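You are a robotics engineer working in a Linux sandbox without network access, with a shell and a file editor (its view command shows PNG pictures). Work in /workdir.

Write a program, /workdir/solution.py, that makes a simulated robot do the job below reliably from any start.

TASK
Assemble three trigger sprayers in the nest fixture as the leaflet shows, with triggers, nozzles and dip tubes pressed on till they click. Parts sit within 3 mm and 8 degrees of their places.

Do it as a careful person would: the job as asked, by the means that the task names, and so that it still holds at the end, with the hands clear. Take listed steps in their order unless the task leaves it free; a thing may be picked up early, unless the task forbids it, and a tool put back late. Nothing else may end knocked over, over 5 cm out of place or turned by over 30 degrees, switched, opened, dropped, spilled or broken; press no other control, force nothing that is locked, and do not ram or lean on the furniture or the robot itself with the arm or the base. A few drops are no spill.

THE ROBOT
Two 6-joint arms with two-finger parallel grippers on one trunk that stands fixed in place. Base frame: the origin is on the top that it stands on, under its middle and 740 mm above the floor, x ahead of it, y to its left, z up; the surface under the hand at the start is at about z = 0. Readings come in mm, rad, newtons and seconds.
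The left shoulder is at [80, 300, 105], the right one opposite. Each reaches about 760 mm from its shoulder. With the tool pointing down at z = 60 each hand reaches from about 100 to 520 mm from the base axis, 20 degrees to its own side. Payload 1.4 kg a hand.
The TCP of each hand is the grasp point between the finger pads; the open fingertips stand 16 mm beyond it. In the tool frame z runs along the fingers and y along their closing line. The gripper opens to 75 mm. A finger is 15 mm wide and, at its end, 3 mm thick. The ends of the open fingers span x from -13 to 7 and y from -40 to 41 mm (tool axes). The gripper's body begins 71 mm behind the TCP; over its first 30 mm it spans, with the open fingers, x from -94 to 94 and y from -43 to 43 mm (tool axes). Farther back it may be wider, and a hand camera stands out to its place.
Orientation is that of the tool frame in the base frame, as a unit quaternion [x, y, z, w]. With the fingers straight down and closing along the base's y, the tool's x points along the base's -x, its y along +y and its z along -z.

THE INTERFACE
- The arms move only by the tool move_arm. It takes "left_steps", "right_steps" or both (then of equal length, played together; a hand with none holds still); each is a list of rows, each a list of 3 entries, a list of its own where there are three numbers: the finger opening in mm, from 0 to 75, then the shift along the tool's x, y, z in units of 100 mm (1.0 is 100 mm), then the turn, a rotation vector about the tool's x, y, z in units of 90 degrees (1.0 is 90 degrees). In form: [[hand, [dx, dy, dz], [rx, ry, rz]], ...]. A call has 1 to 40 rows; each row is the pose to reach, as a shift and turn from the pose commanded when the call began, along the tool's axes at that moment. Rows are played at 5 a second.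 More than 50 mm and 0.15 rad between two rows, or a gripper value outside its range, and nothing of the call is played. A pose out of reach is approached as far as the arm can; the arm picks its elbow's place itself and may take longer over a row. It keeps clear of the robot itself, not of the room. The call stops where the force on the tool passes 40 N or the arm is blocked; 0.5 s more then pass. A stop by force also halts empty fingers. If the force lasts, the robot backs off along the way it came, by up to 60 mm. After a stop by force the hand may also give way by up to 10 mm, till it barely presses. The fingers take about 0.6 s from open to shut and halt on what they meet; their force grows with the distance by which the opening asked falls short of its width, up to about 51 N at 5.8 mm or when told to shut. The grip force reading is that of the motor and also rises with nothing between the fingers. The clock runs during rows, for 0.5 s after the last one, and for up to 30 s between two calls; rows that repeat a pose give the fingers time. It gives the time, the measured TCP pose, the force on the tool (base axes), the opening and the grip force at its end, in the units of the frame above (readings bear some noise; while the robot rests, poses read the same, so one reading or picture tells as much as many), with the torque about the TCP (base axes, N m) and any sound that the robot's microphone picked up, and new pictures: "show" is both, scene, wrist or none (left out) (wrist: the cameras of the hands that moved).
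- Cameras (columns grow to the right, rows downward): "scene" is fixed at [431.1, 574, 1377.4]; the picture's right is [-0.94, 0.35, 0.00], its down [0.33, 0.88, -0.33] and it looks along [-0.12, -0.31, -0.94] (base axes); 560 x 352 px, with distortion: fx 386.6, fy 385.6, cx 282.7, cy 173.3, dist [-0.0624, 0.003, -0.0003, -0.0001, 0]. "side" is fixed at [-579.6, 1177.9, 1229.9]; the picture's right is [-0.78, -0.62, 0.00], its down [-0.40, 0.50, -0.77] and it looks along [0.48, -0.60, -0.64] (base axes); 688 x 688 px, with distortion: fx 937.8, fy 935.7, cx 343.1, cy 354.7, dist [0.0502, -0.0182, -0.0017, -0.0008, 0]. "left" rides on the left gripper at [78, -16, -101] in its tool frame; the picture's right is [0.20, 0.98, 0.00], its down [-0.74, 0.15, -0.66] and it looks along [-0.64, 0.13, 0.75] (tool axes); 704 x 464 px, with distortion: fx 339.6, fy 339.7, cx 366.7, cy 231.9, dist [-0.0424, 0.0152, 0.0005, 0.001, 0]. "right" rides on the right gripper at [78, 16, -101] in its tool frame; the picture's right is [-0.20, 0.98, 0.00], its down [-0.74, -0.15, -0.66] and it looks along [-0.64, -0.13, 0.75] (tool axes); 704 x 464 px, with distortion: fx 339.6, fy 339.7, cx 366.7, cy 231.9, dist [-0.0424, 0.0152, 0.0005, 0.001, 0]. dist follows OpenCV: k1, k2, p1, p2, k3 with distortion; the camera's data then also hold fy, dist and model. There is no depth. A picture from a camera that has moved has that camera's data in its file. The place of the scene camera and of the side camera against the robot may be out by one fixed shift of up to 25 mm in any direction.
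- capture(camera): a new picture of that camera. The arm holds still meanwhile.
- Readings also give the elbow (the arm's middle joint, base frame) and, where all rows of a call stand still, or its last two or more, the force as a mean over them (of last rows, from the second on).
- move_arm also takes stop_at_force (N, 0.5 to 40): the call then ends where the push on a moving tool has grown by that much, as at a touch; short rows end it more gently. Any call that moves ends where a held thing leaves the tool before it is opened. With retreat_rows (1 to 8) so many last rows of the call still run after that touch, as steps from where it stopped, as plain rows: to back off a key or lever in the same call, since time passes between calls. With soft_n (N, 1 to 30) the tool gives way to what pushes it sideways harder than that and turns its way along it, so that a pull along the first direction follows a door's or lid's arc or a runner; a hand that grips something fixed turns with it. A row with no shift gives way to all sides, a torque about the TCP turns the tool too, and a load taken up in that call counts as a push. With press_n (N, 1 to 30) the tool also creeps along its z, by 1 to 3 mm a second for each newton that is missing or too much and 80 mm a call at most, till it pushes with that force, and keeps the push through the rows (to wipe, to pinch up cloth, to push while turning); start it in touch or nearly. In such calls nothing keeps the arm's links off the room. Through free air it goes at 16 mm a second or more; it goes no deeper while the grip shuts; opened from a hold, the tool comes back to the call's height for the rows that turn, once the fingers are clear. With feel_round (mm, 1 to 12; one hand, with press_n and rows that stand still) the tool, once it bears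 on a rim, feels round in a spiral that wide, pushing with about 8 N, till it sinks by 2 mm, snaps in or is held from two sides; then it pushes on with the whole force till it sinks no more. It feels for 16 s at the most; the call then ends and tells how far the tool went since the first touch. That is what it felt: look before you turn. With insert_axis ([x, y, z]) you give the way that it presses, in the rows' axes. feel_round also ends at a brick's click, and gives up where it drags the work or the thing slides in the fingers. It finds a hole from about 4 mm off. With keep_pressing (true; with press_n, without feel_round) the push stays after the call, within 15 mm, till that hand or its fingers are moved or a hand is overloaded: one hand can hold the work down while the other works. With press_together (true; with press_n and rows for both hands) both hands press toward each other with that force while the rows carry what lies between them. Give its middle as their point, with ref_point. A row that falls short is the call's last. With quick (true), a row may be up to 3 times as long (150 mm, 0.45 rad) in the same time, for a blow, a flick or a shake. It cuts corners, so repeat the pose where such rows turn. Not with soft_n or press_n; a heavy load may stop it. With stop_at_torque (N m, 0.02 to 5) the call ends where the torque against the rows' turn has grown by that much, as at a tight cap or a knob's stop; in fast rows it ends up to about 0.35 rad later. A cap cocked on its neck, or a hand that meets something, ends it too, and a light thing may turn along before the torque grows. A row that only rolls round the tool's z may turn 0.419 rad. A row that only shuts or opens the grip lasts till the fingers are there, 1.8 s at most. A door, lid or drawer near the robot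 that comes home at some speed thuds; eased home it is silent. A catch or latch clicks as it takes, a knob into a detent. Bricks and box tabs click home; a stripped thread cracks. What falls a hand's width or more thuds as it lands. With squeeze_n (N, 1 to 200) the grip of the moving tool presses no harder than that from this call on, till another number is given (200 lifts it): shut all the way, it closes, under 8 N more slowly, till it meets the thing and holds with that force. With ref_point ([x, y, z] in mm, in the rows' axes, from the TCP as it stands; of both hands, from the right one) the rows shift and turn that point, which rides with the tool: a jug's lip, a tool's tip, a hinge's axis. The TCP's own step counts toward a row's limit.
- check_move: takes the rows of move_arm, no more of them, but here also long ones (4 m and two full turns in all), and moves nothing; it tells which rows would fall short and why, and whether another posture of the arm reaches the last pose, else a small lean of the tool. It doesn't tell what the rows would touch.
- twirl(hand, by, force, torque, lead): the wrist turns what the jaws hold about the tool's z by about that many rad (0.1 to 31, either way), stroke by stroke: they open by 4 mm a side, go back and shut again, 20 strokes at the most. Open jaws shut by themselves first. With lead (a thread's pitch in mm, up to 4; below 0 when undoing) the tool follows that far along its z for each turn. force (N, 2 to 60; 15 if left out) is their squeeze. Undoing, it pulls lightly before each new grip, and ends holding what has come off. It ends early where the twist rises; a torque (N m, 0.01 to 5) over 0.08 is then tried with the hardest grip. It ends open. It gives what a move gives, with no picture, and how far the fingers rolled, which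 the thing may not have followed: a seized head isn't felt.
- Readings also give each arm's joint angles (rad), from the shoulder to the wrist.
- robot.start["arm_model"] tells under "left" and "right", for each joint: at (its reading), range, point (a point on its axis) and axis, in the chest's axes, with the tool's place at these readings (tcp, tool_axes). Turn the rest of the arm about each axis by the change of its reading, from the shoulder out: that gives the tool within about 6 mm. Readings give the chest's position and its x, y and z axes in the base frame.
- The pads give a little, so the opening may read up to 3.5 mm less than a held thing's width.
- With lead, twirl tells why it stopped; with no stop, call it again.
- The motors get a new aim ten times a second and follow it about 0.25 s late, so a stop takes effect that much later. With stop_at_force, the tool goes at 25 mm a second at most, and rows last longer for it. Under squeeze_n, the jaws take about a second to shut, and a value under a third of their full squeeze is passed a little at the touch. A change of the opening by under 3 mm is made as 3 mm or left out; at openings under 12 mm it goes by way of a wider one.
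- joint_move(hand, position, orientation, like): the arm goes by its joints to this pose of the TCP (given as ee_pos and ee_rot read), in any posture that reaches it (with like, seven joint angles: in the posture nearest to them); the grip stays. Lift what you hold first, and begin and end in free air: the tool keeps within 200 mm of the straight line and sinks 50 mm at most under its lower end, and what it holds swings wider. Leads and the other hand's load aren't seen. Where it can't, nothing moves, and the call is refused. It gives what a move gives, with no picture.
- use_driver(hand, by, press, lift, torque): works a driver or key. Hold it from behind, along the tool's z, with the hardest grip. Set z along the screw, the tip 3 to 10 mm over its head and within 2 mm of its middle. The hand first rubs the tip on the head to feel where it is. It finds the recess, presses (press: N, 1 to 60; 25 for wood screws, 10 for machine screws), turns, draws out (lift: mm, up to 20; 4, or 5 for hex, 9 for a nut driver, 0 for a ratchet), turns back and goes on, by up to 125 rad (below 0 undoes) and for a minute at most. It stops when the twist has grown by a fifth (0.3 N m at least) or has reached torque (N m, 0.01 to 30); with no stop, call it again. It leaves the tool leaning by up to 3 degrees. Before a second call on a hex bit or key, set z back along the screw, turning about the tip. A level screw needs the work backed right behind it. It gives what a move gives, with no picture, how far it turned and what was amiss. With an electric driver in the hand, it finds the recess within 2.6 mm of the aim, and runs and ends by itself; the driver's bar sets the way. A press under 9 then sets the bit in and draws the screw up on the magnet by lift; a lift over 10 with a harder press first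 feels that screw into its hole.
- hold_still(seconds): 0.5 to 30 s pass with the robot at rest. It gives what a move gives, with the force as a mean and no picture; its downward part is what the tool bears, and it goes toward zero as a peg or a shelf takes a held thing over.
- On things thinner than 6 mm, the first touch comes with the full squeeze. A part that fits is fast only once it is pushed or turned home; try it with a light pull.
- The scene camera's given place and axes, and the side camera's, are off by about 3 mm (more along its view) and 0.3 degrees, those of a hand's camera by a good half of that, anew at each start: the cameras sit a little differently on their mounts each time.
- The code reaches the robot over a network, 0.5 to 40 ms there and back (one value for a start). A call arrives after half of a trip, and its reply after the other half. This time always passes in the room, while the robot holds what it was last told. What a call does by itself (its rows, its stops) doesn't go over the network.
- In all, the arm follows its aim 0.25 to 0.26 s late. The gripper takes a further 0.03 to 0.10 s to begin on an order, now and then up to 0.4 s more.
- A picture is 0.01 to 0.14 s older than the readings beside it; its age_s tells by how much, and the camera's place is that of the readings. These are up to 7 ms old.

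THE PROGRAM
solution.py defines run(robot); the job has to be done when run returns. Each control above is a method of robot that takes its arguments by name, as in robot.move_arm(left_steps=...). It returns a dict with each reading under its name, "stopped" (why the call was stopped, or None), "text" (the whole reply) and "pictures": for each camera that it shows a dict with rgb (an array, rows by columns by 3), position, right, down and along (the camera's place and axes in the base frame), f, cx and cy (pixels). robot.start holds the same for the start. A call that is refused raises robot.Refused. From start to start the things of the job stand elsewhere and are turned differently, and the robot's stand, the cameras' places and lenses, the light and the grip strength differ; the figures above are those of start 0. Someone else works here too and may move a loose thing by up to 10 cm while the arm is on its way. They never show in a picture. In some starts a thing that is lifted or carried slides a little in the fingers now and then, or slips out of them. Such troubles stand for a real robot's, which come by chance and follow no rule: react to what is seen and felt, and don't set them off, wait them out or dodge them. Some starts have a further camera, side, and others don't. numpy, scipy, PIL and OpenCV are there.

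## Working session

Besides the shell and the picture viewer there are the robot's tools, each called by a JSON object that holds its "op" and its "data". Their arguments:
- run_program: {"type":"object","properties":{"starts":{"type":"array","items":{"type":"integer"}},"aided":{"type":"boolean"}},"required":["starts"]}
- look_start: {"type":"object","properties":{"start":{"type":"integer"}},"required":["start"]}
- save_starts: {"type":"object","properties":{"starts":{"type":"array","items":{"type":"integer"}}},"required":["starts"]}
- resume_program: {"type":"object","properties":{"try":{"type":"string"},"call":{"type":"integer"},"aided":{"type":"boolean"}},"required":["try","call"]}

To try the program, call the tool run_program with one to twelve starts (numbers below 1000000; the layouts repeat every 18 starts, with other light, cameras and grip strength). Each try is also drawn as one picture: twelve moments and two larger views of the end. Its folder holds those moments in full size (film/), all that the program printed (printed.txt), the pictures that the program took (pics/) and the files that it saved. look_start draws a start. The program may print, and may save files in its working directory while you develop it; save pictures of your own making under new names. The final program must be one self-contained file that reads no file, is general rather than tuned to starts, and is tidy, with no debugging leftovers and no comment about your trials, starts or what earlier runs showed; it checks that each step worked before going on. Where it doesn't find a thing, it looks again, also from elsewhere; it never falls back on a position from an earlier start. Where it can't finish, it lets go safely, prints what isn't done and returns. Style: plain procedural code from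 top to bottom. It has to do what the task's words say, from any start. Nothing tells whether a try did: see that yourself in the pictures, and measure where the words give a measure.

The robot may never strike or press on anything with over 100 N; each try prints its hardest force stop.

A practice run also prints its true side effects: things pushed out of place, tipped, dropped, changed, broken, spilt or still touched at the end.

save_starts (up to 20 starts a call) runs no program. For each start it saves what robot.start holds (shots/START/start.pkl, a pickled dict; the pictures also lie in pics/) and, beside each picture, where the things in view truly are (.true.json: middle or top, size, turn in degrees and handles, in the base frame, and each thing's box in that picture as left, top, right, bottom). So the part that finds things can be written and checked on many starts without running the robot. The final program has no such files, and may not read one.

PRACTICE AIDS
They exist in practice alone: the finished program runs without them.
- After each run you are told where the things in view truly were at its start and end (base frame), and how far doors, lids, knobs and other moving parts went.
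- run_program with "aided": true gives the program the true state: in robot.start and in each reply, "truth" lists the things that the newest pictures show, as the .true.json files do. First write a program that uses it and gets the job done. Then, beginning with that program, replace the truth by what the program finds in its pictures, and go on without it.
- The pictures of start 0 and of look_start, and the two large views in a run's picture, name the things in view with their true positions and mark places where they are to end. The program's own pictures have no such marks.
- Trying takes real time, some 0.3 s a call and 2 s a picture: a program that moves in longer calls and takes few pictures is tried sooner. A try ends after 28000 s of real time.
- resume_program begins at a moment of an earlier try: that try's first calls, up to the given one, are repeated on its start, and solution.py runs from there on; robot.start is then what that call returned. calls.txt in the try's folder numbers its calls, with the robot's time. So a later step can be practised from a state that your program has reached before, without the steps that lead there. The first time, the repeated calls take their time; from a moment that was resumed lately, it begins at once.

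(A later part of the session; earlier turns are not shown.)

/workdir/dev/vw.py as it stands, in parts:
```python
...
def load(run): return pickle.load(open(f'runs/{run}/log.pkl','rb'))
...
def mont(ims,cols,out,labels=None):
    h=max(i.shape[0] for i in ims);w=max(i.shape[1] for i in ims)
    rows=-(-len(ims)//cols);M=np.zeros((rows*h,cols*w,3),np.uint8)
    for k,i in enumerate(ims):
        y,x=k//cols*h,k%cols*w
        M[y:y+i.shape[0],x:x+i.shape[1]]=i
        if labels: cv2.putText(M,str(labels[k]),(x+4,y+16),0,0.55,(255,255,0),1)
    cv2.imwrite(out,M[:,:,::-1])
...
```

{"op": "run_program", "data": {"starts": [110,112,113,115,116,117,118,123,124], "aided": true}}

```text
start 110: the program ran to its end; ended at 152 s after 68 calls; force stops 0; side effects: none; picture: runs/011_start110/film.png
truly, at the start (base frame, mm): sprayer body middle [166.0, 508.0, 35.0], turned -42.0 degrees; pump piston middle [465.0, -107.0, 10.0], turned 174.0 degrees; sprayer body middle [230.0, 282.0, 35.0], turned 20.0 degrees; pump piston middle [181.0, 151.0, 10.0], turned 118.0 degrees; sprayer body middle [306.0, 611.0, 35.0], turned 151.0 degrees; pump piston middle [495.0, 35.0, 10.0], turned -114.0 degrees; blue trigger middle [534.0, -183.0, 7.0], turned 23.0 degrees; blue nozzle middle [254.0, -221.0, 8.0], turned -73.0 degrees; dip tube middle [285.0, 484.0, 20.0], turned -90.0 degrees; blue trigger middle [496.0, 113.0, 7.0], turned 23.0 degrees; blue nozzle middle [315.0, -113.0, 16.0], turned -35.0 degrees; dip tube middle [285.0, 436.0, 20.0], turned -90.0 degrees; blue trigger middle [93.0, -134.0, 7.0], turned -107.0 degrees; blue nozzle middle [281.0, -158.0, 16.0], turned 136.0 degrees; dip tube middle [285.0, 388.0, 20.0], turned -90.0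 degrees; leaflet middle [645.0, 150.0, 133.0], turned -94.0 degrees
truly, at the end (base frame, mm): sprayer body middle [166.0, 508.0, 35.0], turned -42.0 degrees; pump piston middle [465.0, -107.0, 10.0], turned 174.0 degrees; sprayer body middle [230.0, 282.0, 35.0], turned 20.0 degrees; pump piston middle [181.0, 151.0, 10.0], turned 118.0 degrees; sprayer body middle [306.0, 611.0, 35.0], turned 151.0 degrees; pump piston middle [495.0, 35.0, 10.0], turned -114.0 degrees; blue trigger middle [534.0, -183.0, 7.0], turned 23.0 degrees; blue nozzle middle [254.0, -221.0, 8.0], turned -73.0 degrees; dip tube middle [285.0, 484.0, 20.0], turned -90.0 degrees; blue trigger middle [496.0, 113.0, 7.0], turned 23.0 degrees; blue nozzle middle [315.0, -113.0, 16.0], turned -35.0 degrees; dip tube middle [285.0, 436.0, 20.0], turned -90.0 degrees; blue trigger middle [93.0, -134.0, 7.0], turned -107.0 degrees; blue nozzle middle [281.0, -158.0, 16.0], turned 136.0 degrees; dip tube middle [285.0, 388.0, 20.0], turned -90.0 degrees

start 112: the program ran to its end; ended at 143 s after 68 calls; force stops 0; side effects: none; picture: runs/011_start112/film.png
truly, at the start (base frame, mm): sprayer body middle [193.0, 194.0, 35.0], turned 82.0 degrees; pump piston middle [403.0, -111.0, 10.0], turned -17.0 degrees; sprayer body middle [580.0, 448.0, 35.0], turned -163.0 degrees; pump piston middle [294.0, 147.0, 10.0], turned 35.0 degrees; sprayer body middle [269.0, 568.0, 35.0], turned -120.0 degrees; pump piston middle [150.0, 16.0, 10.0], turned 165.0 degrees; blue trigger middle [233.0, -252.0, 8.0], turned 154.0 degrees; blue nozzle middle [240.0, 115.0, 8.0], turned -79.0 degrees; dip tube middle [235.0, 434.0, 20.0], turned -90.0 degrees; blue trigger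 middle [102.0, 40.0, 7.0], turned 89.0 degrees; blue nozzle middle [107.0, -72.0, 8.0], turned 61.0 degrees; dip tube middle [235.0, 386.0, 20.0], turned -90.0 degrees; blue trigger middle [280.0, -138.0, 19.0], turned 139.0 degrees; blue nozzle middle [438.0, -28.0, 8.0], turned 18.0 degrees; dip tube middle [235.0, 338.0, 20.0], turned -90.0 degrees; leaflet middle [586.0, 47.0, 133.0], turned -92.0 degrees
truly, at the end (base frame, mm): sprayer body middle [193.0, 194.0, 35.0], turned 82.0 degrees; pump piston middle [403.0, -111.0, 10.0], turned -17.0 degrees; sprayer body middle [580.0, 448.0, 35.0], turned -163.0 degrees; pump piston middle [294.0, 147.0, 10.0], turned 35.0 degrees; sprayer body middle [269.0, 568.0, 35.0], turned -120.0 degrees; pump piston middle [150.0, 16.0, 10.0], turned 165.0 degrees; blue trigger middle [233.0, -252.0, 8.0], turned 154.0 degrees; blue nozzle middle [240.0, 115.0, 8.0], turned -79.0 degrees; dip tube middle [235.0, 434.0, 20.0], turned -90.0 degrees; blue trigger middle [102.0, 40.0, 7.0], turned 89.0 degrees; blue nozzle middle [107.0, -72.0, 8.0], turned 61.0 degrees; dip tube middle [235.0, 386.0, 20.0], turned -90.0 degrees; blue trigger middle [280.0, -138.0, 19.0], turned 139.0 degrees; blue nozzle middle [438.0, -28.0, 8.0], turned 18.0 degrees; dip tube middle [235.0, 338.0, 20.0], turned -90.0 degrees

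start 113: the program ran to its end; ended at 163 s after 68 calls; force stops 0; side effects: none; picture: runs/011_start113/film.png
truly, at the start (base frame, mm): sprayer body middle [370.0, 694.0, 34.0], turned 99.0 degrees; pump piston middle [285.0, 356.0, 10.0], turned -92.0 degrees; sprayer body middle [564.0, 571.0, 32.0], turned 177.0 degrees; pump piston middle [485.0, 130.0, 10.0], turned -118.0 degrees; sprayer body middle [167.0, 312.0, 35.0], turned -147.0 degrees; pump piston middle [327.0, 193.0, 10.0], turned -133.0 degrees; blue trigger middle [106.0, -22.0, 7.0], turned 116.0 degrees; blue nozzle middle [242.0, 176.0, 8.0], turned -134.0 degrees; dip tube middle [285.0, 584.0, 20.0], turned -90.0 degrees; blue trigger middle [561.0, 6.0, 7.0], turned 36.0 degrees; blue nozzle middle [289.0, -198.0, 8.0], turned 114.0 degrees; dip tube middle [285.0, 536.0, 20.0], turned -90.0 degrees; blue trigger middle [352.0, 263.0, 11.0], turned 75.0 degrees; blue nozzle middle [246.0, 74.0, 16.0], turned -132.0 degrees; dip tube middle [285.0, 488.0, 20.0], turned -90.0 degrees; leaflet middle [639.0, 280.0, 133.0], turned -87.0 degrees
truly, at the end (base frame, mm): sprayer body middle [370.0, 694.0, 34.0], turned 99.0 degrees; pump piston middle [285.0, 356.0, 10.0], turned -92.0 degrees; sprayer body middle [564.0, 571.0, 32.0], turned 177.0 degrees; pump piston middle [485.0, 130.0, 10.0], turned -118.0 degrees; sprayer body middle [167.0, 312.0, 35.0], turned -147.0 degrees; pump piston middle [327.0, 193.0, 10.0], turned -133.0 degrees; blue trigger middle [106.0, -22.0, 7.0], turned 116.0 degrees; blue nozzle middle [242.0, 176.0, 8.0], turned -134.0 degrees; dip tube middle [285.0, 584.0, 20.0], turned -90.0 degrees; blue trigger middle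 [561.0, 6.0, 7.0], turned 36.0 degrees; dip tube middle [285.0, 536.0, 20.0], turned -90.0 degrees; blue trigger middle [352.0, 263.0, 11.0], turned 75.0 degrees; blue nozzle middle [246.0, 74.0, 16.0], turned -132.0 degrees; dip tube middle [285.0, 488.0, 20.0], turned -90.0 degrees; leaflet middle [639.0, 280.0, 133.0], turned -87.0 degrees

start 115: the program ran to its end; ended at 135 s after 68 calls; force stops 0; side effects: none; picture: runs/011_start115/film.png
truly, at the start (base frame, mm): sprayer body middle [319.0, 191.0, 35.0], turned 35.0 degrees; pump piston middle [170.0, -336.0, 10.0], turned -15.0 degrees; sprayer body middle [180.0, 46.0, 35.0], turned 56.0 degrees; pump piston middle [260.0, 151.0, 10.0], turned -168.0 degrees; sprayer body middle [311.0, 78.0, 35.0], turned 0.0 degrees; pump piston middle [535.0, -239.0, 10.0], turned 71.0 degrees; blue trigger middle [500.0, -265.0, 7.0], turned 167.0 degrees; blue nozzle middle [325.0, 8.0, 8.0], turned -157.0 degrees; dip tube middle [285.0, 384.0, 20.0], turned -90.0 degrees; blue trigger middle [107.0, -188.0, 7.0], turned -118.0 degrees; dip tube middle [285.0, 336.0, 20.0], turned -90.0 degrees; blue trigger middle [429.0, -60.0, 13.0], turned -156.0 degrees; blue nozzle middle [307.0, -110.0, 16.0], turned 92.0 degrees; dip tube middle [285.0, 288.0, 20.0], turned -90.0 degrees; leaflet middle [623.0, 42.0, 133.0], turned -99.0 degrees
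truly, at the end (base frame, mm): sprayer body middle [319.0, 191.0, 35.0], turned 35.0 degrees; pump piston middle [170.0, -336.0, 10.0], turned -15.0 degrees; sprayer body middle [180.0, 46.0, 35.0], turned 56.0 degrees; pump piston middle [260.0, 151.0, 10.0], turned -168.0 degrees; sprayer body middle [311.0, 78.0, 35.0], turned 0.0 degrees; pump piston middle [535.0, -239.0, 10.0], turned 71.0 degrees; blue trigger middle [500.0, -265.0, 7.0], turned 167.0 degrees; blue nozzle middle [325.0, 8.0, 8.0], turned -157.0 degrees; dip tube middle [285.0, 384.0, 20.0], turned -90.0 degrees; blue trigger middle [107.0, -188.0, 7.0], turned -118.0 degrees; dip tube middle [285.0, 336.0, 20.0], turned -90.0 degrees; blue trigger middle [429.0, -60.0, 13.0], turned -156.0 degrees; blue nozzle middle [307.0, -110.0, 16.0], turned 92.0 degrees; dip tube middle [285.0, 288.0, 20.0], turned -90.0 degrees

start 116: the program ran to its end; ended at 145 s after 68 calls; force stops 0; side effects: none; picture: runs/011_start116/film.png
truly, at the start (base frame, mm): sprayer body middle [153.0, 113.0, 15.0], turned -154.0 degrees; pump piston middle [445.0, -137.0, 10.0], turned 95.0 degrees; sprayer body middle [310.0, 178.0, 32.0], turned 4.0 degrees; pump piston middle [234.0, 59.0, 10.0], turned 164.0 degrees; sprayer body middle [224.0, 182.0, 35.0], turned -115.0 degrees; pump piston middle [293.0, 15.0, 10.0], turned 90.0 degrees; blue trigger middle [233.0, -30.0, 7.0], turned 60.0 degrees; blue nozzle middle [36.0, -88.0, 8.0], turned -179.0 degrees; dip tube middle [235.0, 384.0, 20.0], turned -90.0 degrees; blue trigger middle [208.0, 108.0, 7.0], turned 125.0 degrees; blue nozzle middle [404.0, -114.0, 8.0], turned -156.0 degrees; dip tube middle [235.0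, 336.0, 20.0], turned -90.0 degrees; blue trigger middle [304.0, -163.0, 15.0], turned -147.0 degrees; blue nozzle middle [281.0, 89.0, 8.0], turned 72.0 degrees; dip tube middle [235.0, 288.0, 20.0], turned -90.0 degrees; leaflet middle [585.0, 158.0, 133.0], turned -85.0 degrees
truly, at the end (base frame, mm): sprayer body middle [153.0, 113.0, 15.0], turned -154.0 degrees; sprayer body middle [310.0, 178.0, 32.0], turned 4.0 degrees; pump piston middle [234.0, 59.0, 10.0], turned 164.0 degrees; sprayer body middle [224.0, 182.0, 35.0], turned -115.0 degrees; pump piston middle [293.0, 15.0, 10.0], turned 90.0 degrees; blue trigger middle [233.0, -30.0, 7.0], turned 60.0 degrees; blue nozzle middle [36.0, -88.0, 8.0], turned -179.0 degrees; dip tube middle [235.0, 384.0, 20.0], turned -90.0 degrees; blue trigger middle [208.0, 108.0, 7.0], turned 125.0 degrees; blue nozzle middle [404.0, -114.0, 8.0], turned -156.0 degrees; dip tube middle [235.0, 336.0, 20.0], turned -90.0 degrees; blue trigger middle [304.0, -163.0, 15.0], turned -147.0 degrees; blue nozzle middle [281.0, 89.0, 8.0], turned 72.0 degrees; dip tube middle [235.0, 288.0, 20.0], turned -90.0 degrees; leaflet middle [585.0, 158.0, 133.0], turned -85.0 degrees

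start 117: the program ran to its end; ended at 151 s after 68 calls; force stops 0; side effects: none; picture: runs/011_start117/film.png
truly, at the start (base frame, mm): sprayer body middle [299.0, 554.0, 35.0], turned 2.0 degrees; pump piston middle [361.0, -269.0, 10.0], turned 33.0 degrees; sprayer body middle [220.0, 507.0, 32.0], turned 2.0 degrees; sprayer body middle [299.0, 175.0, 35.0], turned 112.0 degrees; pump piston middle [472.0, -103.0, 10.0], turned 174.0 degrees; blue trigger middle [261.0, -250.0, 8.0], turned 157.0 degrees; blue nozzle middle [374.0, -143.0, 16.0], turned -153.0 degrees; dip tube middle [285.0, 434.0, 20.0], turned -90.0 degrees; blue trigger middle [155.0, 120.0, 7.0], turned 101.0 degrees; blue nozzle middle [281.0, 80.0, 8.0], turned -120.0 degrees; dip tube middle [285.0, 386.0, 20.0], turned -90.0 degrees; blue trigger middle [514.0, -267.0, 7.0], turned -32.0 degrees; blue nozzle middle [435.0, -108.0, 9.0], turned 76.0 degrees; dip tube middle [285.0, 338.0, 20.0], turned -90.0 degrees; leaflet middle [620.0, 123.0, 133.0], turned -83.0 degrees
truly, at the end (base frame, mm): sprayer body middle [299.0, 554.0, 35.0], turned 2.0 degrees; pump piston middle [361.0, -269.0, 10.0], turned 33.0 degrees; sprayer body middle [220.0, 507.0, 32.0], turned 2.0 degrees; sprayer body middle [299.0, 175.0, 35.0], turned 112.0 degrees; pump piston middle [472.0, -103.0, 10.0], turned 174.0 degrees; blue trigger middle [261.0, -250.0, 8.0], turned 157.0 degrees; blue nozzle middle [374.0, -143.0, 16.0], turned -153.0 degrees; dip tube middle [285.0, 434.0, 20.0], turned -90.0 degrees; blue trigger middle [155.0, 120.0, 7.0], turned 101.0 degrees; blue nozzle middle [281.0, 80.0, 8.0], turned -120.0 degrees; dip tube middle [285.0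, 386.0, 20.0], turned -90.0 degrees; blue trigger middle [514.0, -267.0, 7.0], turned -32.0 degrees; blue nozzle middle [435.0, -108.0, 9.0], turned 76.0 degrees; dip tube middle [285.0, 338.0, 20.0], turned -90.0 degrees

start 118: the program ran to its end; ended at 144 s after 68 calls; force stops 0; side effects: none; picture: runs/011_start118/film.png
truly, at the start (base frame, mm): sprayer body middle [592.0, 396.0, 35.0], turned -75.0 degrees; sprayer body middle [288.0, 564.0, 32.0], turned -177.0 degrees; pump piston middle [182.0, -248.0, 10.0], turned -149.0 degrees; sprayer body middle [205.0, 30.0, 35.0], turned 131.0 degrees; pump piston middle [293.0, -327.0, 10.0], turned 67.0 degrees; blue trigger middle [220.0, -264.0, 8.0], turned 116.0 degrees; blue nozzle middle [487.0, -122.0, 8.0], turned -7.0 degrees; dip tube middle [285.0, 384.0, 20.0], turned -90.0 degrees; blue trigger middle [308.0, 113.0, 7.0], turned -130.0 degrees; blue nozzle middle [490.0, -86.0, 8.0], turned 94.0 degrees; dip tube middle [285.0, 336.0, 20.0], turned -90.0 degrees; blue trigger middle [501.0, -232.0, 7.0], turned -88.0 degrees; blue nozzle middle [182.0, -176.0, 8.0], turned -89.0 degrees; dip tube middle [285.0, 288.0, 20.0], turned -90.0 degrees; leaflet middle [645.0, 59.0, 133.0], turned -96.0 degrees
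truly, at the end (base frame, mm): sprayer body middle [592.0, 396.0, 35.0], turned -75.0 degrees; sprayer body middle [288.0, 564.0, 32.0], turned -177.0 degrees; pump piston middle [182.0, -248.0, 10.0], turned -149.0 degrees; sprayer body middle [205.0, 30.0, 35.0], turned 131.0 degrees; pump piston middle [293.0, -327.0, 10.0], turned 67.0 degrees; blue trigger middle [220.0, -264.0, 8.0], turned 116.0 degrees; blue nozzle middle [487.0, -122.0, 8.0], turned -7.0 degrees; dip tube middle [285.0, 384.0, 20.0], turned -90.0 degrees; blue trigger middle [308.0, 113.0, 7.0], turned -130.0 degrees; blue nozzle middle [490.0, -86.0, 8.0], turned 94.0 degrees; dip tube middle [285.0, 336.0, 20.0], turned -90.0 degrees; blue trigger middle [501.0, -232.0, 7.0], turned -88.0 degrees; blue nozzle middle [182.0, -176.0, 8.0], turned -89.0 degrees; dip tube middle [285.0, 288.0, 20.0], turned -90.0 degrees

start 123: the program ran to its end; ended at 127 s after 68 calls; force stops 0; side effects: none; picture: runs/011_start123/film.png
truly, at the start (base frame, mm): sprayer body middle [461.0, 463.0, 35.0], turned 153.0 degrees; pump piston middle [121.0, 91.0, 10.0], turned -18.0 degrees; sprayer body middle [188.0, 196.0, 35.0], turned -177.0 degrees; pump piston middle [225.0, 22.0, 10.0], turned 72.0 degrees; sprayer body middle [262.0, 476.0, 39.0], turned 72.0 degrees; pump piston middle [196.0, -8.0, 10.0], turned 83.0 degrees; blue trigger middle [428.0, -309.0, 7.0], turned 116.0 degrees; blue nozzle middle [59.0, -74.0, 8.0], turned 129.0 degrees; dip tube middle [185.0, 384.0, 20.0], turned -90.0 degrees; blue trigger middle [332.0, -123.0, 7.0], turned -162.0 degrees; blue nozzle middle [332.0, -58.0, 8.0], turned 35.0 degrees; dip tube middle [185.0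, 336.0, 20.0], turned -90.0 degrees; blue trigger middle [242.0, 216.0, 7.0], turned 169.0 degrees; blue nozzle middle [-21.0, -127.0, 8.0], turned 134.0 degrees; dip tube middle [185.0, 288.0, 20.0], turned -90.0 degrees; leaflet middle [498.0, -10.0, 133.0], turned -99.0 degrees
truly, at the end (base frame, mm): sprayer body middle [461.0, 463.0, 35.0], turned 153.0 degrees; pump piston middle [121.0, 91.0, 10.0], turned -18.0 degrees; sprayer body middle [188.0, 196.0, 35.0], turned -177.0 degrees; pump piston middle [225.0, 22.0, 10.0], turned 72.0 degrees; sprayer body middle [262.0, 476.0, 39.0], turned 72.0 degrees; pump piston middle [196.0, -8.0, 10.0], turned 83.0 degrees; blue trigger middle [428.0, -309.0, 7.0], turned 116.0 degrees; blue nozzle middle [59.0, -74.0, 8.0], turned 129.0 degrees; dip tube middle [185.0, 384.0, 20.0], turned -90.0 degrees; blue trigger middle [332.0, -123.0, 7.0], turned -162.0 degrees; blue nozzle middle [332.0, -58.0, 8.0], turned 35.0 degrees; dip tube middle [185.0, 336.0, 20.0], turned -90.0 degrees; blue trigger middle [242.0, 216.0, 7.0], turned 169.0 degrees; blue nozzle middle [-21.0, -127.0, 8.0], turned 134.0 degrees; dip tube middle [185.0, 288.0, 20.0], turned -90.0 degrees

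start 124: the program ran to its end; ended at 159 s after 68 calls; force stops 0; side effects: none; picture: runs/011_start124/film.png
truly, at the start (base frame, mm): sprayer body middle [593.0, 563.0, 35.0], turned 168.0 degrees; pump piston middle [346.0, 247.0, 10.0], turned 63.0 degrees; sprayer body middle [140.0, 479.0, 35.0], turned 20.0 degrees; pump piston middle [563.0, 22.0, 10.0], turned 118.0 degrees; sprayer body middle [280.0, 184.0, 35.0], turned -21.0 degrees; pump piston middle [157.0, -38.0, 10.0], turned 161.0 degrees; blue trigger middle [299.0, -209.0, 6.0], turned 68.0 degrees; blue nozzle middle [180.0, -2.0, 8.0], turned 31.0 degrees; dip tube middle [285.0, 484.0, 20.0], turned -90.0 degrees; blue trigger middle [384.0, -287.0, 7.0], turned -61.0 degrees; blue nozzle middle [500.0, -71.0, 8.0], turned 176.0 degrees; dip tube middle [285.0, 436.0, 20.0], turned -90.0 degrees; blue trigger middle [101.0, -159.0, 7.0], turned -2.0 degrees; blue nozzle middle [309.0, 76.0, 8.0], turned -62.0 degrees; dip tube middle [285.0, 388.0, 20.0], turned -90.0 degrees; leaflet middle [608.0, 265.0, 133.0], turned -90.0 degrees
truly, at the end (base frame, mm): sprayer body middle [593.0, 563.0, 35.0], turned 168.0 degrees; pump piston middle [346.0, 247.0, 10.0], turned 63.0 degrees; sprayer body middle [140.0, 479.0, 35.0], turned 20.0 degrees; sprayer body middle [280.0, 184.0, 35.0], turned -21.0 degrees; pump piston middle [157.0, -38.0, 10.0], turned 161.0 degrees; blue trigger middle [299.0, -209.0, 6.0], turned 68.0 degrees; blue nozzle middle [180.0, -2.0, 8.0], turned 31.0 degrees; dip tube middle [285.0, 484.0, 20.0], turned -90.0 degrees; blue trigger middle [384.0, -287.0, 7.0], turned -61.0 degrees; blue nozzle middle [500.0, -71.0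, 8.0], turned 176.0 degrees; dip tube middle [285.0, 436.0, 20.0], turned -90.0 degrees; blue trigger middle [101.0, -159.0, 7.0], turned -2.0 degrees; blue nozzle middle [309.0, 76.0, 8.0], turned -62.0 degrees; dip tube middle [285.0, 388.0, 20.0], turned -90.0 degrees; leaflet middle [608.0, 265.0, 133.0], turned -90.0 degrees
```

```bash
cd /workdir; cat > dev/t.py <<'E'
from dv import *
ims=[]
for r in sorted(glob.glob('runs/011_*')):
    L=load(r[5:]); 
    for i in (5,11,14,27): ims.append(cv2.resize(np.ascontiguousarray(L[i]['raw']['rgb'][::-1,::-1]),(352,232),interpolation=cv2.INTER_AREA))
mont(ims,4,'view/a.png')
E
rm -f view/*.png; python3 dev/t.py
```

```text
(no output)
```

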